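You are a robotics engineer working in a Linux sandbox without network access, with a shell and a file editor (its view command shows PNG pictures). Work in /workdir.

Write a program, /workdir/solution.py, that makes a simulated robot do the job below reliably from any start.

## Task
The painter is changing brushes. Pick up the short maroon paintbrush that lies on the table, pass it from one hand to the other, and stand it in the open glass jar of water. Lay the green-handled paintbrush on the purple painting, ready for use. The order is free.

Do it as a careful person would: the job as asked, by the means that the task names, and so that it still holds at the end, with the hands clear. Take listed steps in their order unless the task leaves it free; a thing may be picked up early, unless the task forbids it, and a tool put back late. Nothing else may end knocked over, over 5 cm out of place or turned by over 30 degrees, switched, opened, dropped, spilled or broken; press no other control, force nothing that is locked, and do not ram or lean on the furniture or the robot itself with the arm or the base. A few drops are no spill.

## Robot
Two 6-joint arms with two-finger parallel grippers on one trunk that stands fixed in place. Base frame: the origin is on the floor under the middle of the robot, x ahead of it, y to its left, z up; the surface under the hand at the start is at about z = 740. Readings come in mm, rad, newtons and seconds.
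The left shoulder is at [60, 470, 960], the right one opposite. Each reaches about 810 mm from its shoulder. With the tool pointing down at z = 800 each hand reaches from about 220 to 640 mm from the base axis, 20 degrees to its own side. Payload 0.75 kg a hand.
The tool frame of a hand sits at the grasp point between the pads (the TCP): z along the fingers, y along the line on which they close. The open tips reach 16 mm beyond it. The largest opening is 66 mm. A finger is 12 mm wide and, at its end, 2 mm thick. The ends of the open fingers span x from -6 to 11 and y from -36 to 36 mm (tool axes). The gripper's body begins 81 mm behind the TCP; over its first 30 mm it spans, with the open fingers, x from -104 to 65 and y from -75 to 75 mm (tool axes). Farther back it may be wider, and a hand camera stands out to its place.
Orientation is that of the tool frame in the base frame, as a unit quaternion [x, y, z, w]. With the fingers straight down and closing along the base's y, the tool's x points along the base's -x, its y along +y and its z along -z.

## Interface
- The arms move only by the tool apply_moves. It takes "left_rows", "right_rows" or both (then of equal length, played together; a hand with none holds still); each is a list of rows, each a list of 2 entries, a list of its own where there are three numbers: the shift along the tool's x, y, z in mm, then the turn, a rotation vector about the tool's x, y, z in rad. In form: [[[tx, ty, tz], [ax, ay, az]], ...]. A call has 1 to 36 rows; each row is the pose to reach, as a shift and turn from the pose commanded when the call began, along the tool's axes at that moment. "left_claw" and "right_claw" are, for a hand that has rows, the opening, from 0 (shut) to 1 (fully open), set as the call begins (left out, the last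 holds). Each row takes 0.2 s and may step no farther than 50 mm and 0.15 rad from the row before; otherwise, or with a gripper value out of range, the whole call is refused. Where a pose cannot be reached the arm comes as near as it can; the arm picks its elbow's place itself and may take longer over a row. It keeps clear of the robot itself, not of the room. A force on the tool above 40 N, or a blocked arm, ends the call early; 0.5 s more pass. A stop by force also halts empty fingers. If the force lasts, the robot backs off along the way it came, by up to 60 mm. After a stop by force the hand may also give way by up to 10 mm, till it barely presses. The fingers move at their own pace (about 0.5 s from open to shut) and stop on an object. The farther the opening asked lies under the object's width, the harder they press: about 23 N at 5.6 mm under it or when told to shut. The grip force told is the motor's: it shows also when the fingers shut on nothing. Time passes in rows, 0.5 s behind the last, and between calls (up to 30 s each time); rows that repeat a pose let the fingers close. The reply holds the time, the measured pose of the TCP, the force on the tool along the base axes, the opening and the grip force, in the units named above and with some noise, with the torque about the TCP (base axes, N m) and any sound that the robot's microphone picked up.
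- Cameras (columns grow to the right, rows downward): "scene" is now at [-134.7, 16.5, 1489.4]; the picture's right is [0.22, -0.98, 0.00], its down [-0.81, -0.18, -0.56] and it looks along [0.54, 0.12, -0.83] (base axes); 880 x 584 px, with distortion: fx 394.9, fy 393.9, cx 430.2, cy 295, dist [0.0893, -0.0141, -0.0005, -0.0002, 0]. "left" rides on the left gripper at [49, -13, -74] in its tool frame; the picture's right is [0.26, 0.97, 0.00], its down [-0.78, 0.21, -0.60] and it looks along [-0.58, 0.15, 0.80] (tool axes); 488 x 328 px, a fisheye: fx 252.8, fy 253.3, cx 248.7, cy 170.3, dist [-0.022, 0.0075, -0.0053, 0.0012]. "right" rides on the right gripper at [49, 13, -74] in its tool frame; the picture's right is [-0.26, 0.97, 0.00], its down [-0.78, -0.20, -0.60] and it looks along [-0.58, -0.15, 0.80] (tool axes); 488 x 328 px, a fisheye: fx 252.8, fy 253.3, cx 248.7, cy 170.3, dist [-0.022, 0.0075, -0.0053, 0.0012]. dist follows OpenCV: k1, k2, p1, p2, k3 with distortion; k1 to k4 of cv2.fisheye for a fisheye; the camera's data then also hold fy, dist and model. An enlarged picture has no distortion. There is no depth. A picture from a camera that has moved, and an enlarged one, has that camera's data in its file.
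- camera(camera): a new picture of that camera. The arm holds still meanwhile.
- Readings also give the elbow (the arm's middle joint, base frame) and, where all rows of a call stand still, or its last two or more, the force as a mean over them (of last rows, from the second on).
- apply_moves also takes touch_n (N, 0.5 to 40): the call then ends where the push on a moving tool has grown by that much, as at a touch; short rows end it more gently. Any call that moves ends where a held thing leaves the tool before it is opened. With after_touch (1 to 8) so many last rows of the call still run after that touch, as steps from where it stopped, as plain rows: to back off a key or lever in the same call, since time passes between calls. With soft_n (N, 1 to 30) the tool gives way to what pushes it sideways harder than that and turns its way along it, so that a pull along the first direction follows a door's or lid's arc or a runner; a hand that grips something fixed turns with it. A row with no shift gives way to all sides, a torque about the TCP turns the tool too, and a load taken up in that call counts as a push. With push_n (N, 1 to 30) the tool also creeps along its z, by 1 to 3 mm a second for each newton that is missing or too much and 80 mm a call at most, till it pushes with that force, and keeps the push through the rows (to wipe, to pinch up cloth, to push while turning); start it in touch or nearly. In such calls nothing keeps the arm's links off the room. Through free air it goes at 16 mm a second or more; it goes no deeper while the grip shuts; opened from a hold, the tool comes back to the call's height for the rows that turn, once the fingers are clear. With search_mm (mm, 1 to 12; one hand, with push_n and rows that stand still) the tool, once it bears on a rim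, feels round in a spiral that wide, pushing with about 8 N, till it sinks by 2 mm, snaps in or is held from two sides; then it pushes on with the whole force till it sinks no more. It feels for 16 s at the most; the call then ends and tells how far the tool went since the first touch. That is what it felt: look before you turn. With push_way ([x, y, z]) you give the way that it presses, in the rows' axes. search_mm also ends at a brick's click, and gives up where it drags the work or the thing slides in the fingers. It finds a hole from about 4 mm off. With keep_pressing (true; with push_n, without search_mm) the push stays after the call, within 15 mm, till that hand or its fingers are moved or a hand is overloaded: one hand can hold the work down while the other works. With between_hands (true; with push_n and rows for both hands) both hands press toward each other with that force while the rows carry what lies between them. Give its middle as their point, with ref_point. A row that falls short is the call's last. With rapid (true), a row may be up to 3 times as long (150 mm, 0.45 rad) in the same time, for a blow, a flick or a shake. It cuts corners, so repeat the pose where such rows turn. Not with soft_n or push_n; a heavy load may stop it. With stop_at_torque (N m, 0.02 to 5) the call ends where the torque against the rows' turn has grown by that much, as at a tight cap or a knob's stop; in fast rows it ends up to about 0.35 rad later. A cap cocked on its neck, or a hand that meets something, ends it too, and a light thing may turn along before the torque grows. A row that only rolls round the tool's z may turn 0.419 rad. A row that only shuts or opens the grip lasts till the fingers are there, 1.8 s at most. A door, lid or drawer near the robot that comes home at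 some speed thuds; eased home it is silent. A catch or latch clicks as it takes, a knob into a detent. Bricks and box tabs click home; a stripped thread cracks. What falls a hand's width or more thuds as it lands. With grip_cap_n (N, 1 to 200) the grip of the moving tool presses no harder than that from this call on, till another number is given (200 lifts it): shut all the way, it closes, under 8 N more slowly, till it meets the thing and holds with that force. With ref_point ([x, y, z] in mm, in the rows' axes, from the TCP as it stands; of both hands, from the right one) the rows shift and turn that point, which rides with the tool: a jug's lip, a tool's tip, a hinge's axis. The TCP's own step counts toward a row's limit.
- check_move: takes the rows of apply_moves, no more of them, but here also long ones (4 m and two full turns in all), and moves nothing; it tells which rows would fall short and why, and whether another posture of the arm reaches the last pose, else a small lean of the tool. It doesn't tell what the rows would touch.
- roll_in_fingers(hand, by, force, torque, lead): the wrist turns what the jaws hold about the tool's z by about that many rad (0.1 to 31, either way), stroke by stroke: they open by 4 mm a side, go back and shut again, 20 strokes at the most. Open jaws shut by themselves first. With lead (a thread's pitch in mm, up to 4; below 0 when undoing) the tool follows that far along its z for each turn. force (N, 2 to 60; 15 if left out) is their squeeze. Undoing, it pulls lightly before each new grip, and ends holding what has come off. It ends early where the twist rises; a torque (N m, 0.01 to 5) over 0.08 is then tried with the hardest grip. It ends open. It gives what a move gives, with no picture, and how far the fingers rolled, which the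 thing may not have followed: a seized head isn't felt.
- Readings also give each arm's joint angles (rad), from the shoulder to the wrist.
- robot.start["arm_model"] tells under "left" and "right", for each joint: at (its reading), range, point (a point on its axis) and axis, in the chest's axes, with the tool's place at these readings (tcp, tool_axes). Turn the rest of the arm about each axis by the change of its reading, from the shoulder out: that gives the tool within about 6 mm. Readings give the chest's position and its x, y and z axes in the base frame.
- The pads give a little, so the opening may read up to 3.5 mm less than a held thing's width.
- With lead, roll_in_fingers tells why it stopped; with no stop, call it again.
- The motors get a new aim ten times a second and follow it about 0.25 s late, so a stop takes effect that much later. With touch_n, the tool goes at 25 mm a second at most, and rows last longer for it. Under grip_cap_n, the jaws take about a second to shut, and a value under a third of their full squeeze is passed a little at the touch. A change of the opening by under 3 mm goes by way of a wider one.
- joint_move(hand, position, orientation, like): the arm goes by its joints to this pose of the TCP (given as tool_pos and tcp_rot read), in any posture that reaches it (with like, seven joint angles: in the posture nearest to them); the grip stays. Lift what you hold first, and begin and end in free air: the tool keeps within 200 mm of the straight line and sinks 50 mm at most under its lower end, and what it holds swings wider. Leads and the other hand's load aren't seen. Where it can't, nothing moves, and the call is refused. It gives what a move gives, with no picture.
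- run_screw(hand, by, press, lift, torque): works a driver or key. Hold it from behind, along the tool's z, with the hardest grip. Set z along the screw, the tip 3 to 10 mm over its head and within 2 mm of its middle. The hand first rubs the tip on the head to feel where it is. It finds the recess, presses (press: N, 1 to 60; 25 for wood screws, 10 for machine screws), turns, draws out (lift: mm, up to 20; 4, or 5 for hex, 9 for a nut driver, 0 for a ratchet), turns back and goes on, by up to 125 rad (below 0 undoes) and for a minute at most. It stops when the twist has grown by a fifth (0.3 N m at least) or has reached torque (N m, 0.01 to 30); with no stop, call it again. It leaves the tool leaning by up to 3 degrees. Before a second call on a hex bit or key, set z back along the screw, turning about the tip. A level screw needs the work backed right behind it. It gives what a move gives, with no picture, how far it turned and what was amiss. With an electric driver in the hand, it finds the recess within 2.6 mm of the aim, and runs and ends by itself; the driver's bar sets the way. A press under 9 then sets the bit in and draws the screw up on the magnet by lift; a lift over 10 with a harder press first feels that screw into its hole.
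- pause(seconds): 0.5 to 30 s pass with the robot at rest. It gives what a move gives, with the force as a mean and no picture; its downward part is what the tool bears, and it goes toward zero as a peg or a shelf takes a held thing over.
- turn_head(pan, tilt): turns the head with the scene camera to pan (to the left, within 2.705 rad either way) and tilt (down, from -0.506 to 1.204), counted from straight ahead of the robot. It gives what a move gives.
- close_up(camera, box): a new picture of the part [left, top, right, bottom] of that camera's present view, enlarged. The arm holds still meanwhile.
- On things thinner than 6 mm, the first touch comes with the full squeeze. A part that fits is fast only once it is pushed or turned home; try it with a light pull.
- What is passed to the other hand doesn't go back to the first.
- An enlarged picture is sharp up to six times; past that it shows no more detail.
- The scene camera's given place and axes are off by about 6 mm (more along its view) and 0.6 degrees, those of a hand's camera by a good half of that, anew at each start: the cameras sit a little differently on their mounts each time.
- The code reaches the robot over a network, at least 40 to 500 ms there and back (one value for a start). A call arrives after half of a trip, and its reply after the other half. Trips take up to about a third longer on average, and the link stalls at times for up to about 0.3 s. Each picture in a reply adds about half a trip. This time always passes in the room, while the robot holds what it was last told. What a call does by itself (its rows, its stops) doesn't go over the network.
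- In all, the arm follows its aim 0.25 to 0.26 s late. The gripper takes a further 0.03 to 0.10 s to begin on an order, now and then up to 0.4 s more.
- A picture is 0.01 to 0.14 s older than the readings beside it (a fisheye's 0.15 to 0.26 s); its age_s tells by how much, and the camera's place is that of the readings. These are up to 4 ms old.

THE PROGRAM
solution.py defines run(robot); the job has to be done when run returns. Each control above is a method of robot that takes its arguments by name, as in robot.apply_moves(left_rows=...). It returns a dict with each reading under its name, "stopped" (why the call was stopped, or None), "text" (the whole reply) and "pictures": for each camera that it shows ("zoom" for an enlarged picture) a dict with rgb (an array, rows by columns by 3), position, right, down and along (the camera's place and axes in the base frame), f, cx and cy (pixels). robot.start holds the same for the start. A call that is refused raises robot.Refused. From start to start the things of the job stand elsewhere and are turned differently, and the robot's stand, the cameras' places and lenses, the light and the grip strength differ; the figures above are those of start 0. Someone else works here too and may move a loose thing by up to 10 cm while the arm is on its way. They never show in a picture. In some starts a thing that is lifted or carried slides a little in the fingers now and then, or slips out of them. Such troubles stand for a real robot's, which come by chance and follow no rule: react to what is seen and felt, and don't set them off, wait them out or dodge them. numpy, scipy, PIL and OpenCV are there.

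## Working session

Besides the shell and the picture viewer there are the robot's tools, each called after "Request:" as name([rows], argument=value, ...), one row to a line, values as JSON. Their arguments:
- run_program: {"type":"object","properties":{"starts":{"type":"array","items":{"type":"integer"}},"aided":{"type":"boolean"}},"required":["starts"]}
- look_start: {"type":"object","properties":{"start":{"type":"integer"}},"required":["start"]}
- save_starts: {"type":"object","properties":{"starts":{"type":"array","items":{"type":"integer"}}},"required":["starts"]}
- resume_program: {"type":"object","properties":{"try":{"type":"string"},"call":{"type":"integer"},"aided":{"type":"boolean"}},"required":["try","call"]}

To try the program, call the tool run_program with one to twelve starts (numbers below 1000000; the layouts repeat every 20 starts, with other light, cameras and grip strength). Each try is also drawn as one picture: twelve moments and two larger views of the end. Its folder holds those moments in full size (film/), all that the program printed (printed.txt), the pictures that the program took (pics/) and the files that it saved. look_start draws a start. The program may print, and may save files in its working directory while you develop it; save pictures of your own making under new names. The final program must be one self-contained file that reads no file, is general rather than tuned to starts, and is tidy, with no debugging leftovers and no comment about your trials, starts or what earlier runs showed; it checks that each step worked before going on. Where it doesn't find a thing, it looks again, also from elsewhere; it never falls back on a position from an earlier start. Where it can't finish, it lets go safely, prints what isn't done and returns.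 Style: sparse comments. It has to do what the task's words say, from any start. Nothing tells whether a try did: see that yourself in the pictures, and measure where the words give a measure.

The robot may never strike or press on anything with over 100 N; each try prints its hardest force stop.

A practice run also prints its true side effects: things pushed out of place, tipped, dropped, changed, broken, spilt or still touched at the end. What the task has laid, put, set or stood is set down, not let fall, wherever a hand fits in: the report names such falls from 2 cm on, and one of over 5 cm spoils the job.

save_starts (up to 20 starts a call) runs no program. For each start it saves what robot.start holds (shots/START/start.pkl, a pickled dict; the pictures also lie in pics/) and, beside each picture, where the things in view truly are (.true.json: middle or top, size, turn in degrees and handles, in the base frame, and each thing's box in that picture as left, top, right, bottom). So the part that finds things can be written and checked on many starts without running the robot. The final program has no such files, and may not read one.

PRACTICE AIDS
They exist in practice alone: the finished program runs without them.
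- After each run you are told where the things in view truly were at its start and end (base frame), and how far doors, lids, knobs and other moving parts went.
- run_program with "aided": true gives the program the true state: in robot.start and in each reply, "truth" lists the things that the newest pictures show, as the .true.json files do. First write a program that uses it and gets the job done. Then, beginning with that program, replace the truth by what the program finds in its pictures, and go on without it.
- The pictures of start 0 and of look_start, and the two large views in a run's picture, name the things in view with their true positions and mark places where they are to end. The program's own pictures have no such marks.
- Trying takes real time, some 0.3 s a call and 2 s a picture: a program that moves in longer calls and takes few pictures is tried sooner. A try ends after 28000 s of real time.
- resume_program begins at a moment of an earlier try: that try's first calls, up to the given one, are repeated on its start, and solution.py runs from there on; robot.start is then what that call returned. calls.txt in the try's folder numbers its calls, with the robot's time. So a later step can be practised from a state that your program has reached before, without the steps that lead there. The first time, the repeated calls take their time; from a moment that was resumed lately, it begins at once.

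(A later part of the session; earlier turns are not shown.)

View /tmp/m.png

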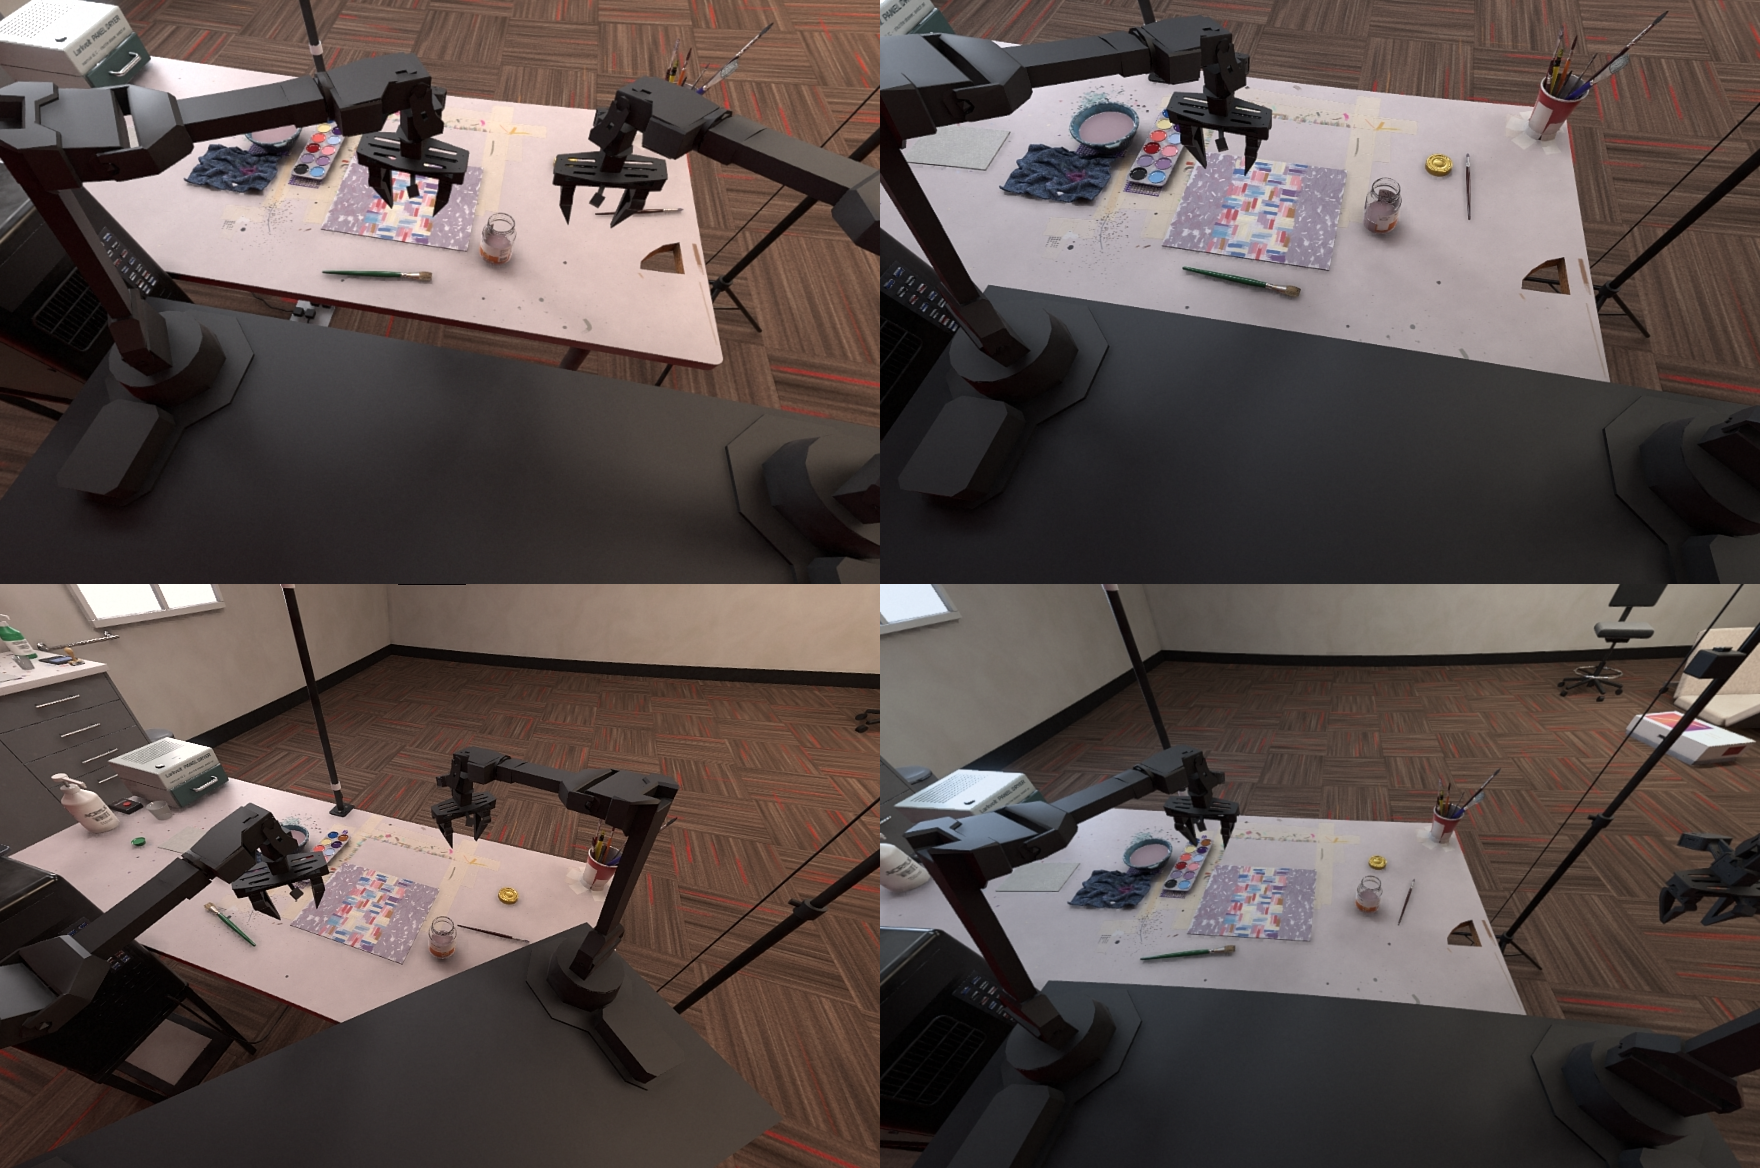

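```bash
mkdir -p /workdir/dev; cd /workdir; cat > solution.py <<'E'
import numpy as np, pickle
from scipy.spatial.transform import Rotation as Rot
def run(robot):
    log=[]
    def L(name,r,show=True):
        log.append((name,r))
        if show: print('##',name,[k for k in r.keys()] if len(log)<4 else ''); print(r['text'])
        return r
    L('start',robot.start,False)
    print([a for a in dir(robot) if not a.startswith('_')])
    r=L('zoom',robot.close_up(camera='scene',box=[470,250,617,400]))
    print({k:(v if k!='rgb' else v.shape) for k,v in r['pictures']['zoom'].items()})
    r=L('zoom2',robot.close_up(camera='scene',box=[250,260,397,358]),False)
    print({k:(v if k!='rgb' else v.shape) for k,v in r['pictures']['zoom'].items()})
    z=[[0,0,0],[0,0,0]]
    r=L('close',robot.apply_moves(left_rows=[z]*3,right_rows=[z]*3,left_claw=0,right_claw=0.12))
    print(r['pictures'].keys(), r.get('truth'))
    r=L('cam',robot.camera(camera='right'))
    r=L('zoomh',robot.close_up(camera='right',box=[150,20,350,200]))
    print({k:(v if k!='rgb' else v.shape) for k,v in r['pictures']['zoom'].items()})
    r=L('check',robot.check_move(left_rows=[[[200,0,0],[0,0,0]],[[200,0,255],[0,0,0]],[[200,0,255],[0,0,1.57]],[[-500,0,255],[0,0,0]]]))
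    print(r)
    r=L('jm',robot.joint_move(hand='right',position=[450,-200,800],orientation=[0,1,0,0]))
    for i in range(14):
        r=L('down',robot.apply_moves(right_rows=[[[0,0,15 if i<2 else 3],[0,0,0]]]),i==0)
        print(r['time'],r['right_tool_pos'],r['right_tcp_rot'],r['right_force'],r['stopped'])
    r=L('up',robot.apply_moves(right_rows=[[[0,0,-45],[0,0,0]]]),False)
    print(r['time'],r['right_tool_pos'],r['right_tcp_rot'],r['right_force'],r['stopped'])
    r=L('touch',robot.apply_moves(right_rows=[[[0,0,5*k],[0,0,0]] for k in range(1,10)],touch_n=5))
    r=L('up',robot.apply_moves(right_rows=[[[0,0,-45],[0,0,0]]]),False)
    print(r['time'],r['right_tool_pos'],r['right_tcp_rot'],r['right_force'],r['stopped'])
    r=L('head',robot.turn_head(pan=0,tilt=0.95))
    print(r['pictures'].keys())
    pickle.dump(log,open('log.pkl','wb'))
E
```

```text
(no output)
```

Request:
run_program(starts=[0], aided=true)

```text
start 0: the program ran to its end; ended at 27 s after 25 calls; force stops 0; side effects: none; picture: runs/002_start0/film.png
truly, at the start (base frame, mm): short maroon paintbrush middle [282.0, -180.0, 744.0], turned -150.0 degrees; brush jar top [370.0, -28.0, 744.0], turned -165.0 degrees; flat paintbrush middle [255.0, 364.0, 747.0], turned 77.0 degrees; painted canvas panel middle [460.0, 230.0, 742.0], turned 180.0 degrees; glass jar middle [370.0, -28.0, 791.0], turned -165.0 degrees; sky blue paint pot middle [490.0, 469.0, 751.0], turned 116.0 degrees; mauve paint pot middle [532.0, 468.0, 751.0], turned 5.0 degrees; black paint pot middle [491.0, 511.0, 751.0], turned 5.0 degrees; pink paint pot middle [574.0, 467.0, 751.0], turned -32.0 degrees; grey paint pot middle [533.0, 510.0, 751.0], turned -32.0 degrees; paint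 palette middle [596.0, 488.0, 748.0], turned 179.0 degrees; red paint pot middle [575.0, 509.0, 751.0], turned -69.0 degrees; ice blue paint pot middle [616.0, 466.0, 751.0], turned 116.0 degrees; coral paint pot middle [617.0, 508.0, 751.0], turned 5.0 degrees; violet paint pot middle [658.0, 465.0, 751.0], turned 42.0 degrees; lid middle [650.0, -150.0, 747.0], turned 180.0 degrees
truly, at the end (base frame, mm): short maroon paintbrush middle [282.0, -180.0, 744.0], turned -150.0 degrees; brush jar top [370.0, -28.0, 744.0], turned -165.0 degrees; flat paintbrush middle [255.0, 364.0, 747.0], turned 77.0 degrees; painted canvas panel middle [460.0, 230.0, 742.0], turned 180.0 degrees; glass jar middle [370.0, -28.0, 791.0], turned -165.0 degrees; lid middle [650.0, -150.0, 747.0], turned 180.0 degrees; sky blue paint pot middle [490.0, 469.0, 751.0], turned 116.0 degrees; mauve paint pot middle [532.0, 468.0, 751.0], turned 5.0 degrees; black paint pot middle [491.0, 511.0, 751.0], turned 5.0 degrees; pink paint pot middle [574.0, 467.0, 751.0], turned -32.0 degrees; grey paint pot middle [533.0, 510.0, 751.0], turned -32.0 degrees; paint palette middle [596.0, 488.0, 748.0], turned 179.0 degrees; red paint pot middle [575.0, 509.0, 751.0], turned -69.0 degrees; ice blue paint pot middle [616.0, 466.0, 751.0], turned 116.0 degrees; round paintbrush middle [775.0, -370.0, 834.0], turned 154.0 degrees; flat paintbrush middle [769.0, -398.0, 864.0], turned -156.0 degrees

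13.5 [447.3, -201.8, 755.2] [-0.002, 1.0, -0.002, -0.002] [-1.7, 0.7, 10.9] None
14.6 [447.4, -201.6, 755.1] [-0.002, 1.0, -0.001, -0.002] [-11.3, -6.5, 16.6] None
15.6 [447.5, -201.5, 755.1] [-0.001, 1.0, -0.001, -0.002] [-13.3, -9.1, 19.3] None
16.7 [447.5, -201.2, 755.1] [-0.001, 1.0, -0.001, -0.002] [-15.6, -10.5, 24.2] None
17.8 [447.6, -201.0, 755.1] [-0.001, 1.0, 0.0, -0.001] [-20.3, -13.4, 27.8] None
19.3 [447.2, -201.7, 755.3] [0.0, 1.0, -0.002, -0.003] [0.8, 1.0, 4.2] None
20.4 [447.3, -201.5, 755.3] [0.0, 1.0, -0.001, -0.003] [-2.1, -0.6, 8.7] None
21.4 [447.4, -201.3, 755.2] [0.0, 1.0, -0.001, -0.002] [-3.3, -3.0, 12.6] None
22.5 [444.0, -204.3, 775.7] [0.0, 1.0, -0.009, -0.014] [-1.7, -0.9, -7.2] None
## touch 
time: 24.3
left_tool_pos: [417.2, 320.2, 1010.8]
left_tcp_rot: [0.0, 1.0, 0.001, -0.004]
left_force: [0.0, 0.4, 1.0]
left_torque: [0.13, 0.23, 0.0]
left_grip_width: 0.0
left_grasp_force: 17.3
left_joint angles: [0.396, 0.11, 0.0, 1.599, 0.002, 1.442, 0.394]
left_elbow: [145.2, 435.0, 1252.0]
right_tool_pos: [449.2, -200.3, 776.7]
right_tcp_rot: [0.0, 1.0, 0.0, 0.0]
right_force: [5.5, 3.8, -1.0]
right_torque: [0.21, -0.34, 0.07]
right_grip_width: 7.8
right_grasp_force: 0.2
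right_joint angles: [0.606, 0.675, 0.0, 1.541, 0.002, 0.927, 0.604]
right_elbow: [251.8, -337.1, 1157.1]
right joints allow a turn about the tool's z of: [2.443, -3.665]
chest position: [-0.2, -0.1, 959.9]
chest axes: [[1.0, 0.0, 0.0], [0.0, 1.0, 0.0], [0.0, 0.0, 1.0]]
head pan, tilt: [0.223, 0.979]
stopped in row 5 (right hand): the force on the tool changed by as much as was asked; the commanded pose now lies on the row's line, as far along as the tool got
25.4 [443.7, -204.0, 807.5] [0.0, 1.0, -0.009, -0.014] [-1.1, -0.7, -7.6] None
## head 
time: 26.9
left_tool_pos: [417.3, 320.1, 1010.7]
left_tcp_rot: [0.0, 1.0, 0.001, -0.004]
left_force: [0.2, -1.0, 2.1]
left_torque: [0.14, 0.21, -0.01]
left_grip_width: 0.0
left_grasp_force: 17.5
left_joint angles: [0.396, 0.11, 0.0, 1.599, 0.003, 1.442, 0.394]
left_elbow: [145.2, 435.0, 1252.0]
right_tool_pos: [444.7, -203.7, 809.3]
right_tcp_rot: [0.0, 1.0, -0.009, -0.013]
right_force: [-1.4, -0.1, -7.0]
right_torque: [0.19, -0.37, -0.05]
right_grip_width: 7.8
right_grasp_force: 0.1
right_joint angles: [0.606, 0.614, 0.0, 1.527, 0.002, 1.033, 0.604]
right_elbow: [242.0, -344.1, 1171.0]
chest position: [-0.2, -0.1, 959.9]
chest axes: [[1.0, 0.0, 0.0], [0.0, 1.0, 0.0], [0.0, 0.0, 1.0]]
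head pan, tilt: [0.0, 0.948]
dict_keys([])
```

```bash
cd /workdir; ls runs/002_start0 runs/002_start0/pics; cat runs/002_start0/calls.txt | cut -c1-150 | head -12; grep -v -E "^(left_|chest|head|right_elbow|right_torque|right_grasp)" runs/002_start0/printed.txt | cut -c1-700 | head -70
```

```text
runs/002_start0:
calls.txt
film
film.png
log.pkl
pics
printed.txt
solution.py

runs/002_start0/pics:
000_left.json
000_left.png
000_right.json
000_right.png
000_scene.json
000_scene.png
001_zoom.json
001_zoom.png
002_zoom.json
002_zoom.png
004_right.json
004_right.png
005_zoom.json
005_zoom.png
1 0.2 s close_up
2 0.8 s close_up
3 2.8 s apply_moves
4 3.2 s camera
5 3.7 s close_up
6 4.2 s check_move
7 6.0 s joint_move
8 7.1 s apply_moves
9 8.2 s apply_moves
10 9.2 s apply_moves
11 10.3 s apply_moves
12 11.3 s apply_moves
['Refused', 'start']
## zoom ['stopped', 'text', '3.88 times; it has an f, cx and cy of its own', 'truth', 'pictures']
3.88 times; it has an f, cx and cy of its own
{'position': array([-134.7,   16.5, 1489.4]), 'right': array([ 0.2218, -0.9751,  0.    ]), 'down': array([-0.8097, -0.1842, -0.5573]), 'along': array([ 0.5434,  0.1236, -0.8303]), 'f': 1532.3, 'cx': 7.5, 'cy': 174.5, 'age_s': 0.093, 'rgb': (580, 880, 3)}
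{'position': array([-134.7,   16.5, 1489.4]), 'right': array([ 0.2218, -0.9751,  0.    ]), 'down': array([-0.8097, -0.1841, -0.5573]), 'along': array([ 0.5434,  0.1236, -0.8303]), 'f': 2336.9, 'cx': 1061.6, 'cy': 207.4, 'age_s': 0.066, 'rgb': (580, 880, 3)}
## close 
time: 2.8
right_tool_pos: [351.5, -40.7, 985.5]
right_tcp_rot: [-0.001, 1.0, -0.006, -0.004]
right_force: [-1.4, -1.2, -0.6]
right_mean force: [-1.93, -3.0, -1.51]
right_grip_width: 7.8
right_joint angles: [0.974, 0.618, 0.0, 0.902, 0.0, 1.635, 0.972]
left joints allow a turn about the tool's z of: [3.316, -2.618]
right joints allow a turn about the tool's z of: [2.094, -4.014]
dict_keys([]) [{'name': 'short maroon paintbrush', 'centre': [282.0, -180.0, 744.0], 'size': [200.0, 9.0, 9.0], 'yaw': -150.0, 'tilt': 1, 'foot_top_z': [738.0, 751.0]}, {'name': 'brush jar', 'top': [370.0, -28.0, 744.0], 'size': [49.0, 49.0], 'yaw': -165.0}, {'name': 'flat paintbrush', 'centre': [255.0, 364.0, 747.0], 'size': [240.0, 22.0, 14.0], 'yaw': 77.0, 'tilt': 0, 'foot_top_z': [739.0, 755.0]}, {'name': 'painted canvas panel', 'centre': [460.0, 230.0, 742.0], 'size': [283.0, 349.0, 4.0], 'yaw': 180.0, 'tilt': 0, 'foot_top_z': [740.0, 744.0]}, {'name': 'glass jar', 'centre': [370.0, -28.0, 791.0], 'size': [72.0, 72.0, 103.0], 'yaw': -165.0, 'tilt': 0, 'foot_top_z': [740.0, 843.0]}, {'na
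## cam 
taken
## zoomh 
1.98 times; it has an f, cx and cy of its own
{'position': array([ 303.8,  -27.9, 1059.8]), 'right': array([ 0.2548,  0.9669, -0.0141]), 'down': array([ 0.7803, -0.1969,  0.5935]), 'along': array([ 0.5712, -0.1623, -0.8047]), 'f': 501.0, 'cx': 240.3, 'cy': 395.8, 'age_s': 0.185, 'rgb': (488, 488, 3)}
## check 
left hand would fall short: row 2, 3, 4 (row 2: the arm would meet the robot's body; short by 5.0 mm and 0.0 rad; no clear posture reaches the last pose from here)
{'stopped': None, 'text': "left hand would fall short: row 2, 3, 4 (row 2: the arm would meet the robot's body; short by 5.0 mm and 0.0 rad; no clear posture reaches the last pose from here)", 'left hand would fall short': "row 2, 3, 4 (row 2: the arm would meet the robot's body; short by 5.0 mm and 0.0 rad; no clear posture reaches the last pose from here)", 'truth': [{'name': 'short maroon paintbrush', 'centre': [282.0, -180.0, 744.0], 'size': [200.0, 9.0, 9.0], 'yaw': -150.0, 'tilt': 1, 'foot_top_z': [738.0, 751.0]}, {'name': 'brush jar', 'top': [370.0, -28.0, 744.0], 'size': [49.0, 49.0], 'yaw': -165.0}, {'name': 'flat paintbrush', 'centre': [255.0, 364.0, 747.0], 'size': [240.0, 22.0, 1
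## jm 
time: 6.0
right_tool_pos: [448.8, -199.5, 797.8]
right_tcp_rot: [-0.002, 1.0, -0.002, -0.002]
right_force: [2.4, 2.4, 5.4]
right_grip_width: 7.8
right_joint angles: [0.609, 0.637, 0.0, 1.531, -0.002, 0.981, 0.604]
## down 
time: 7.1
right_tool_pos: [449.1, -200.4, 782.6]
right_tcp_rot: [-0.002, 1.0, -0.002, -0.001]
right_force: [1.8, 2.6, 5.2]
right_grip_width: 7.8
right_joint angles: [0.607, 0.665, 0.0, 1.538, -0.002, 0.944, 0.602]
right joints allow a turn about the tool's z of: [2.443, -3.665]
7.1 [449.1, -200.4, 782.6] [-0.002, 1.0, -0.002, -0.001] [1.8, 2.6, 5.2] None
8.2 [448.6, -201.1, 769.0] [-0.002, 1.0, -0.002, -0.001] [2.8, 2.4, 6.1] None
9.2 [448.2, -201.5, 764.2] [-0.002, 1.0, -0.002, -0.002] [2.3, 2.2, 4.3] None
10.3 [447.7, -201.5, 761.7] [-0.002, 1.0, -0.002, -0.001] [2.5, 1.6, 4.8] None
11.3 [447.5, -201.9, 758.9] [-0.002, 1.0, -0.002, -0.002] [0.8, 0.8, 5.5] None
12.4 [447.2, -201.9, 755.3] [-0.002, 1.0, -0.002, -0.002] [0.4, -0.5, 5.7] None
13.5 [447.3, -201.8, 755.2] [-0.002, 1.0, -0.002, -0.002] [-1.7, 0.7, 10.9] None
14.6 [447.4, -201.6, 755.1] [-0.002, 1.0, -0.001, -0.002] [-11.3, -6.5, 16.6] None
15.6 [447.5, -201.5, 755.1] [-0.001, 1.0, -0.001, -0.002] [-13.3, -9.1, 19.3] None
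16.7 [447.5, -201.2, 755.1] [-0.001, 1.0, -0.001, -0.002] [-15.6, -10.5, 24.2] None
17.8 [447.6, -201.0, 755.1] [-0.001, 1.0, 0.0, -0.001] [-20.3, -13.4, 27.8] None
19.3 [447.2, -201.7, 755.3] [0.0, 1.0, -0.002, -0.003] [0.8, 1.0, 4.2] None
20.4 [447.3, -201.5, 755.3] [0.0, 1.0, -0.001, -0.003] [-2.1, -0.6, 8.7] None
21.4 [447.4, -201.3, 755.2] [0.0, 1.0, -0.001, -0.002] [-3.3, -3.0, 12.6] None
22.5 [444.0, -204.3, 775.7] [0.0, 1.0, -0.009, -0.014] [-1.7, -0.9, -7.2] None
## touch 
time: 24.3
right_tool_pos: [449.2, -200.3, 776.7]
right_tcp_rot: [0.0, 1.0, 0.0, 0.0]
right_force: [5.5, 3.8, -1.0]
right_grip_width: 7.8
right_joint angles: [0.606, 0.675, 0.0, 1.541, 0.002, 0.927, 0.604]
right joints allow a turn about the tool's z of: [2.443, -3.665]
stopped in row 5 (right hand): the force on the tool changed by as much as was asked; the commanded pose now lies on the row's line, as far along as the tool got
25.4 [443.7, -204.0, 807.5] [0.0, 1.0, -0.009, -0.014] [-1.1, -0.7, -7.6] None
## head 
time: 26.9
right_tool_pos: [444.7, -203.7, 809.3]
right_tcp_rot: [0.0, 1.0, -0.009, -0.013]
right_force: [-1.4, -0.1, -7.0]
right_grip_width: 7.8
```

```bash
cd /workdir; cat > dev/mont.py <<'E'
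import sys,cv2,numpy as np
def mont(ims,cols=2,w=None,out='/tmp/m.png',labels=None):
    ims=[cv2.imread(i) if isinstance(i,str) else i for i in ims]
    if w: ims=[cv2.resize(i,(w,int(i.shape[0]*w/i.shape[1])),interpolation=cv2.INTER_AREA if w<i.shape[1] else cv2.INTER_CUBIC) for i in ims]
    H=max(i.shape[0] for i in ims);W=max(i.shape[1] for i in ims)
    rows=(len(ims)+cols-1)//cols
    o=np.zeros((rows*H,cols*W,3),np.uint8)
    for k,i in enumerate(ims):
        if i.ndim==2: i=np.dstack([i]*3)
        y,x=k//cols*H,k%cols*W
        o[y:y+i.shape[0],x:x+i.shape[1]]=i
        if labels: cv2.putText(o,str(labels[k]),(x+3,y+14),0,0.5,(0,255,255),1)
    cv2.imwrite(out,o)
if __name__=='__main__':
    mont(sys.argv[3:],int(sys.argv[1]),int(sys.argv[2]) or None,labels=[a.split('/')[-1][:-4] for a in sys.argv[3:]])
E
P=runs/002_start0/pics; python3 dev/mont.py 2 0 $P/001_zoom.png $P/002_zoom.png $P/004_right.png $P/005_zoom.png
python3 -c "
import pickle
for n,r in pickle.load(open('runs/002_start0/log.pkl','rb'))[17:21]:
    print(n,r['text'].split('head pan')[1])
"
```

```text
down , tilt: [0.223, 0.979]
down , tilt: [0.223, 0.979]
down , tilt: [0.223, 0.979]
down , tilt: [0.223, 0.979]
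```

View /tmp/m.png

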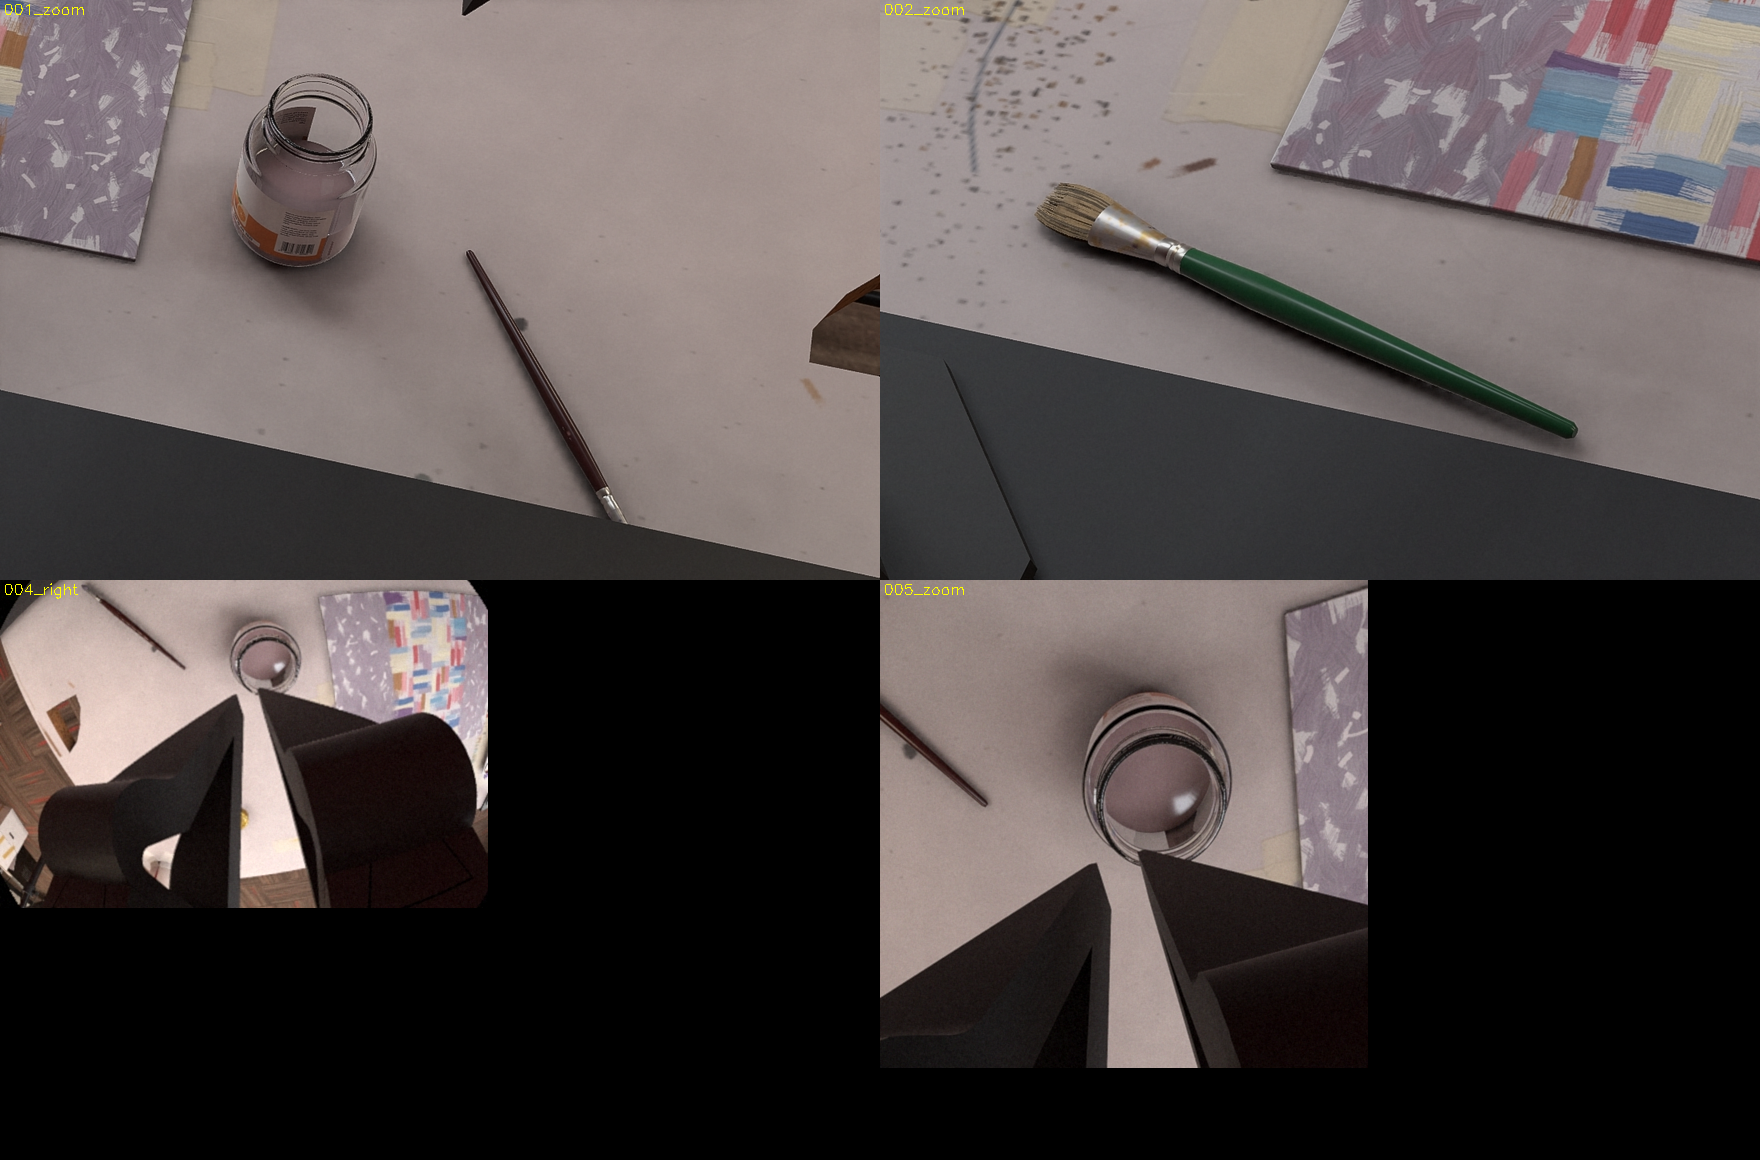

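```bash
cd /workdir; cat > dev/a_base.py <<'E'
"""Stand the maroon brush in the jar, by way of a hand-over, and lay the green brush on the painting."""
import itertools
from collections import namedtuple

import cv2
import numpy as np
from scipy.ndimage import median_filter
from scipy.optimize import least_squares
from scipy.spatial.transform import Rotation

EX, EY, EZ = np.eye(3)
TABLE_Z = 740.0
FINGER_TIP = 16.0
MAX_OPENING = 66.0


class Setback(Exception):
    """A step did not work; the message says what was seen or felt."""


def unit(v):
    v = np.asarray(v, float)
    return v / np.linalg.norm(v, axis=-1, keepdims=True)


def turn(axis, angle):
    return Rotation.from_rotvec(np.asarray(axis, float) * angle).as_matrix()


def turn_vector(matrix):
    return Rotation.from_matrix(matrix).as_rotvec()


def across(v, axis):
    return v - np.multiply.outer(v @ axis, axis)


def level(v):
    return across(np.asarray(v, float), EZ)


def length(v):
    return np.linalg.norm(v, axis=-1)


def frame(x, z):
    z = unit(z)
    x = unit(across(np.asarray(x, float), z))
    return np.column_stack([x, np.cross(z, x), z])


class View:
    """A picture with its camera model."""

    def __init__(self, picture):
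        self.rgb = np.ascontiguousarray(picture["rgb"], np.uint8)
        self.size = np.array(self.rgb.shape[1::-1])
        self.origin = np.array(picture["position"], float)
        self.axes = np.array([picture["right"], picture["down"], picture["along"]], float)
        self.focal = np.array([picture["f"], picture.get("fy", picture["f"])], float)
        self.centre = np.array([picture["cx"], picture["cy"]], float)
        self.dist = picture.get("dist")
        self.fisheye = picture.get("model") == "fisheye"

    def project(self, points):
        local = (np.asarray(points, float) - self.origin) @ self.axes.T
        xy = local[..., :2] / np.maximum(local[..., 2:], 1e-3)
        r2 = (xy * xy).sum(-1, keepdims=True)
        if self.fisheye:
            r = np.sqrt(r2) + 1e-9
            angle = np.arctan(r)
            xy = xy / r * angle * np.polyval([*self.dist[3::-1], 1], angle * angle)
        elif self.dist is not None:
            k1, k2, p1, p2, k3 = self.dist
            r2 = np.minimum(r2, 4)
            tangent = np.array([p2, p1])
            xy = xy * (np.polyval([k3, k2, k1, 1], r2) + 2 * (np.clip(xy, -2, 2) @ tangent)[..., None]) + r2 * tangent
        return xy * self.focal + self.centre

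    def holds(self, pixels):
        return ((pixels >= 0) & (pixels <= self.size - 1)).all(-1)

    def sample(self, points):
        """Colours at a grid of points in space, and which of them lie in the picture."""
        pixels = np.clip(self.project(points), -9, 9999).astype(np.float32)
        colours = cv2.remap(self.rgb, pixels, None, cv2.INTER_LINEAR, borderMode=cv2.BORDER_REPLICATE)
        return colours.astype(np.float32), self.holds(pixels)


class Linkage:
    """Closed-form kinematics; angles are waist, shoulder, elbow, forearm roll, wrist and tool roll."""

    JOINTS = [0, 1, 3, 4, 5, 6]

    def __init__(self, model, chest):
        points = np.array(model["point"], float)
        upper, fore = points[3] - points[1], points[5] - points[3]
        mirror = np.sign(model["axis"][0][2])
        self.signs = np.array([mirror, 1, 1, mirror, 1, mirror])
        self.shoulder = points[1] + np.round(chest)
        self.upper, self.fore, self.hand = length(upper), length(fore), length(model["tcp"] - points[5])
        self.crook = model["at"][3] - np.arccos(unit(upper) @ unit(fore))
        self.low, self.high = np.array(model["range"], float)[self.JOINTS].T

    def from_reading(self, angles):
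        return np.array(angles)[self.JOINTS] * self.signs

    def to_reading(self, q):
        return np.insert(q * self.signs, 2, 0.0).tolist()

    def slack(self, position, rotation):
        """How far the arm is from being fully stretched at this pose."""
        return self.upper + self.fore - length(position - rotation[:, 2] * self.hand - self.shoulder)

    def postures(self, position, rotation, margin=0.06):
        if self.slack(position, rotation) < 2:
            return []
        wrist = position - rotation[:, 2] * self.hand - self.shoulder
        waist = np.arctan2(wrist[1], wrist[0])
        bend = np.arccos(max((wrist @ wrist - self.upper ** 2 - self.fore ** 2) / (2 * self.upper * self.fore), -1))
        rise = np.arctan2(length(wrist[:2]), wrist[2]) - np.arctan2(self.fore * np.sin(bend),
                                                                  self.upper + self.fore * np.cos(bend))
        m = (turn(EZ, waist) @ turn(EY, rise + bend)).T @ rotation
        rolls = [0.0] if length(m[:2, 2]) < 1e-3 else np.arctan2(m[1, 2], m[0, 2]) + np.array([0, np.pi])
        found = []
        for roll in rolls:
            roll = (roll + np.pi) % (2 * np.pi) - np.pi
            rest = turn(EZ, -roll) @ m
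            q = np.array([waist, rise - self.crook, bend + self.crook, roll,
                          np.arctan2(rest[0, 2], rest[2, 2]), np.arctan2(rest[1, 0], rest[1, 1])])
            if (q > self.low + margin).all() and (q < self.high - margin).all():
                found.append(q)
        return sorted(found, key=lambda q: abs(q[3]))

    def radial(self, position, pitch, roll=0.0):
        """The tool in the arm's own plane, which lets the wrist pass through straight without spinning."""
        way = position - self.shoulder
        return turn(EZ, np.arctan2(way[1], way[0])) @ turn(EY, np.pi / 2 + pitch) @ turn(EZ, roll)
E
cat dev/a_base.py > solution.py; cat >> solution.py <<'E'
import pickle
def run(robot):
    S=robot.start
    K={h:Linkage(S['arm_model'][h],S['chest position']) for h in('left','right')}
    cmd={}
    def show(h,r,tag):
        p,R=cmd[h]; Rm=Rotation.from_quat(r[h+'_tcp_rot']).as_matrix()
        print(tag,h,r['time'],'dp',np.round(r[h+'_tool_pos']-p,1),'dr',np.round(np.degrees(turn_vector(R.T@Rm)),1),'q',np.round(K[h].from_reading(r[h+'_joint angles']),2),'F',r[h+'_force'],r['stopped'],r['text'].split('head pan')[1].split('\n')[1:])
    def jm(h,p,R):
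        p=np.array(p,float); q=K[h].postures(p,R)[0]
        try:
            r=robot.joint_move(hand=h,position=p.tolist(),orientation=Rotation.from_matrix(R).as_quat().tolist(),like=K[h].to_reading(q))
        except robot.Refused as e:
            print('refused',e); return
        cmd[h]=(p,R); show(h,r,'jm'+str(np.round(q,2)))
    def rows(h,poses,**kw):
        p0,R0=cmd[h]
        r=robot.apply_moves(**{h+'_rows':[[(R0.T@(p-p0)).tolist(),turn_vector(R0.T@R).tolist()] for p,R in poses]},**kw)
        cmd[h]=poses[-1]; show(h,r,'rows')
    D=frame(-EX,-EZ)
    jm('left',[300,470,1080],D); jm('right',[300,-470,1080],D)
    robot.turn_head(pan=0,tilt=0.95)
    v=View(robot.camera(camera='scene')['pictures']['scene'])
    p=np.array([330,-80,980.]); ray=unit(p-v.origin); zz=unit(across(EY,ray))
    out=[]
    for R in (frame(ray,zz),frame(np.cross(ray,zz),zz)):
        jm('right',p,R)
        for c in (1,0.4):
            rows('right',[cmd['right']]*2,right_claw=c)
            r=robot.pause(seconds=0.5)
            u=v.project(p-70*zz)
            z=robot.close_up(camera='scene',box=[int(u[0]-120),int(u[1]-80),int(u[0]+120),int(u[1]+80)])
            out.append((r,z['pictures']['zoom']))
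    pickle.dump(out,open('grip.pkl','wb'))
    jm('right',[300,-470,1080],D)
    for xy in ([440,60],[500,-100]):
        P=lambda x,y,z,ph=0.45,ro=0:(np.array([x,y,z],float),K['left'].radial(np.array([x,y,z],float),ph,ro))
        jm('left',*P(*xy,1030))
        for z in range(1010,870,-20):
            rows('left',[P(xy[0]+(1030-z)*.05,xy[1],z+10,ro=0.05),P(xy[0]+(1030-z)*.05,xy[1],z,ro=0.05)])
        rows('left',[P(*xy,z) for z in range(900,1040,20)])
E
```

```text
(no output)
```

Request:
run_program(starts=[0], aided=true)

```text
start 0: the program ran to its end; ended at 57 s after 37 calls; force stops 0; side effects: none; picture: runs/003_start0/film.png
truly, at the start (base frame, mm): short maroon paintbrush middle [282.0, -180.0, 744.0], turned -150.0 degrees; brush jar top [370.0, -28.0, 744.0], turned -165.0 degrees; flat paintbrush middle [255.0, 364.0, 747.0], turned 77.0 degrees; painted canvas panel middle [460.0, 230.0, 742.0], turned 180.0 degrees; glass jar middle [370.0, -28.0, 791.0], turned -165.0 degrees; sky blue paint pot middle [490.0, 469.0, 751.0], turned 116.0 degrees; mauve paint pot middle [532.0, 468.0, 751.0], turned 5.0 degrees; black paint pot middle [491.0, 511.0, 751.0], turned 5.0 degrees; pink paint pot middle [574.0, 467.0, 751.0], turned -32.0 degrees; grey paint pot middle [533.0, 510.0, 751.0], turned -32.0 degrees; paint palette middle [596.0, 488.0, 748.0], turned 179.0 degrees; red paint pot middle [575.0, 509.0, 751.0], turned -69.0 degrees; ice blue paint pot middle [616.0, 466.0, 751.0], turned 116.0 degrees; coral paint pot middle [617.0, 508.0, 751.0], turned 5.0 degrees; violet paint pot middle [658.0, 465.0, 751.0], turned 42.0 degrees; lid middle [650.0, -150.0, 747.0], turned 180.0 degrees
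truly, at the end (base frame, mm): short maroon paintbrush middle [282.0, -180.0, 744.0], turned -150.0 degrees; brush jar top [370.0, -28.0, 744.0], turned -165.0 degrees; flat paintbrush middle [255.0, 364.0, 747.0], turned 77.0 degrees; painted canvas panel middle [460.0, 230.0, 742.0], turned 180.0 degrees; glass jar middle [370.0, -28.0, 791.0], turned -165.0 degrees; lid middle [650.0, -150.0, 747.0], turned 180.0 degrees; round paintbrush middle [775.0, -370.0, 834.0], turned 154.0 degrees; flat paintbrush middle [793.0, -357.0, 832.0], turned 101.0 degrees; flat paintbrush middle [769.0, -398.0, 864.0], turned -156.0 degrees; flat paintbrush middle [821.0, -348.0, 853.0], turned 44.0 degrees; flat paintbrush middle [823.0, -364.0, 827.0], turned 16.0 degrees; flat paintbrush middle [787.0, -409.0, 827.0], turned -141.0 degrees
 -0.4  0.1] q [ 0.65  0.26  2.22 -1.01 -1.07 -1.77] F [0.2, -2.2, 3.8] None []
jm[ 0.   -0.39  1.9   0.    1.64  0.  ] right 29.4 dp [ 1.2  0.4 -9.3] dr [ 0.2  1.7 -0.6] q [ 0.   -0.37  1.91 -0.    1.63 -0.01] F [2.1, 0.5, -6.8] None []
jm[-0.82  0.17  1.85 -0.    0.01  0.  ] left 32.3 dp [-1.8  4.1 -9.4] dr [-0.2  1.5 -0. ] q [-0.82  0.17  1.86 -0.01  0.02  0.01] F [-9.9, 10.2, 0.5] None []
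rows left 33.5 dp [-2.2 -1.  -2.3] dr [ 0.2  0.6 -0.3] q [-0.83  0.2   1.88 -0.   -0.05  0.05] F [1.7, -2.4, 6.8] None []
rows left 34.8 dp [-1.3 -1.6 -2. ] dr [ 0.3  0.6 -0.2] q [-0.82  0.24  1.9  -0.   -0.1   0.04] F [1.2, -2.9, 7.1] None []
rows left 36.0 dp [-1.4 -0.7 -1. ] dr [ 0.3  0.6 -0.3] q [-0.82  0.27  1.92  0.02 -0.16  0.02] F [0.7, -3.4, 6.4] None []
rows left 37.3 dp [-2.4 -1.  -1.4] dr [ 0.4  0.7 -0.1] q [-0.82  0.31  1.94  0.02 -0.22  0.03] F [2.8, -2.1, 7.1] None []
rows left 38.5 dp [-2.4 -1.7 -2.7] dr [ 0.4  0.7 -0.1] q [-0.82  0.36  1.95  0.02 -0.28  0.03] F [2.2, -3.0, 7.4] None []
rows left 39.8 dp [-1.3 -1.  -3.2] dr [ 0.3  0.5 -0.1] q [-0.82  0.41  1.96  0.01 -0.34  0.04] F [3.1, -2.9, 6.9] None []
rows left 41.1 dp [-0.9 -0.8 -1.7] dr [ 0.4  0.4 -0.2] q [-0.82  0.46  1.96  0.02 -0.39  0.03] F [2.7, -3.6, 6.7] None []
rows left 43.4 dp [ -0.4   0.7 -27.6] dr [-0.1  2.9  0.1] q [-0.82  0.22  1.88 -0.12 -0.03  0.12] F [-0.8, 0.2, -9.7] None []
jm[-0.91  0.72  0.96 -0.    0.35  0.  ] left 45.4 dp [  1.4   3.1 -12. ] dr [-0.6  1.4  0. ] q [-0.91  0.72  0.97  0.03  0.35 -0.02] F [-16.9, 21.7, -3.8] None []
rows left 46.7 dp [ 0.8  0.9 -5.4] dr [-0.2  0.6 -0. ] q [-0.91  0.74  1.    0.02  0.3   0.03] F [2.7, -5.1, 6.9] None []
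rows left 48.0 dp [-0.5  0.5 -6.5] dr [-0.2  0.6 -0.1] q [-0.91  0.76  1.03  0.01  0.24  0.04] F [1.4, -3.9, 6.5] None []
rows left 49.3 dp [-1.5  0.7 -6.1] dr [0.1 0.6 0.1] q [-0.91  0.78  1.07  0.    0.19  0.05] F [2.3, -4.8, 6.8] None []
rows left 50.6 dp [-1.8 -0.4 -5.9] dr [0.2 0.7 0.3] q [-0.91  0.8   1.08 -0.01  0.15  0.06] F [1.8, -3.6, 6.5] None []
rows left 51.9 dp [-1.5 -0.4 -4.4] dr [0.3 0.6 0.2] q [-0.91  0.83  1.09 -0.02  0.11  0.07] F [3.5, -3.9, 6.2] None []
rows left 53.1 dp [-0.9 -1.  -4.9] dr [0.3 0.7 0.3] q [-0.91  0.87  1.09 -0.06  0.08  0.12] F [2.2, -2.4, 6.0] None []
rows left 54.4 dp [ 1.1  1.3 -5.8] dr [0.1 0.8 0.4] q [-0.9   0.9   1.1  -0.11  0.04  0.17] F [3.2, -2.1, 5.3] None []
rows left 56.7 dp [ -2.    0.7 -45.7] dr [0.1 3.7 0.1] q [-0.92  0.77  1.01  0.    0.31 -0.  ] F [-0.8, 1.7, -9.4] None []
```

```bash
cd /workdir; head -8 runs/003_start0/printed.txt; cat > /tmp/g.py <<'E'
import sys; sys.path.insert(0,'dev')
from a_base import *
from mont import mont
import pickle
o=pickle.load(open('runs/003_start0/grip.pkl','rb'))
ims=[]
for k,(r,z) in enumerate(o):
    v=View(z); p=np.array(r['right_tool_pos']);R=Rotation.from_quat(r['right_tcp_rot']).as_matrix()
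    a=R[:,1] if k<2 else R[:,0]
    S=2.4
    zz=np.arange(-230,40,1/S); aa=np.arange(-110,110,1/S)
    im,ok=v.sample(p+zz[None,:,None]*R[:,2]+aa[:,None,None]*a)
    im=(255*(im/255)**0.6).astype(np.uint8)[...,::-1].copy()
    for t in range(-220,40,20):
        cv2.line(im,(int((t+230)*S),0),(int((t+230)*S),999),(0,160,0) if t else (0,0,255),1); cv2.putText(im,str(t),(int((t+230)*S),12),0,0.4,(255,0,0))
    for t in range(-100,110,20):
        cv2.line(im,(0,int((t+110)*S)),(999,int((t+110)*S)),(0,160,0) if t else (0,0,255),1); cv2.putText(im,str(t),(620,int((t+110)*S)),0,0.4,(255,0,0))
    ims.append(im)
mont(ims)
E
python3 /tmp/g.py
```

```text
jm[ 0.   -0.39  1.9   0.    1.64  0.  ] left 1.5 dp [ 4.9 -1.8 -5.2] dr [0.1 1.1 0. ] q [-0.01 -0.36  1.89 -0.    1.64 -0.  ] F [12.0, -0.1, 4.9] None []
jm[ 0.   -0.39  1.9   0.    1.64  0.  ] right 3.6 dp [ 4.3  1.1 -4.4] dr [ 0.   1.  -0.2] q [ 0.   -0.37  1.89  0.    1.64  0.  ] F [11.6, 1.7, 4.3] None []
jm[ 0.65  0.26  2.22 -1.01 -1.08 -0.19] right 9.8 dp [ 1.8 -0.7 -2.1] dr [-0.1  0.7 -0. ] q [ 0.64  0.26  2.22 -1.01 -1.07 -0.19] F [0.5, 1.2, 6.6] None []
rows right 11.0 dp [ 1.3 -0.7 -2.4] dr [-0.2  0.5 -0. ] q [ 0.64  0.26  2.22 -1.01 -1.07 -0.19] F [-0.8, 0.0, 5.4] None []
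rows right 14.5 dp [ 0.4 -0.4 -2.8] dr [-0.1  0.5  0.2] q [ 0.65  0.26  2.22 -1.01 -1.07 -0.19] F [2.5, -0.1, 4.3] None []
jm[ 0.65  0.26  2.22 -1.01 -1.08 -1.76] right 18.6 dp [ 0.2 -0.4 -3.6] dr [-0.5 -0.2  0.3] q [ 0.65  0.26  2.22 -1.01 -1.07 -1.76] F [0.8, 0.0, 4.6] None []
rows right 20.0 dp [ 0.1 -0.4 -3.8] dr [-0.6 -0.3  0.2] q [ 0.65  0.26  2.22 -1.01 -1.07 -1.76] F [1.7, 0.9, 3.6] None []
rows right 23.4 dp [-0.1 -0.5 -4.2] dr [-0.5 -0.4  0.1] q [ 0.65  0.26  2.22 -1.01 -1.07 -1.77] F [0.2, -2.2, 3.8] None []
```

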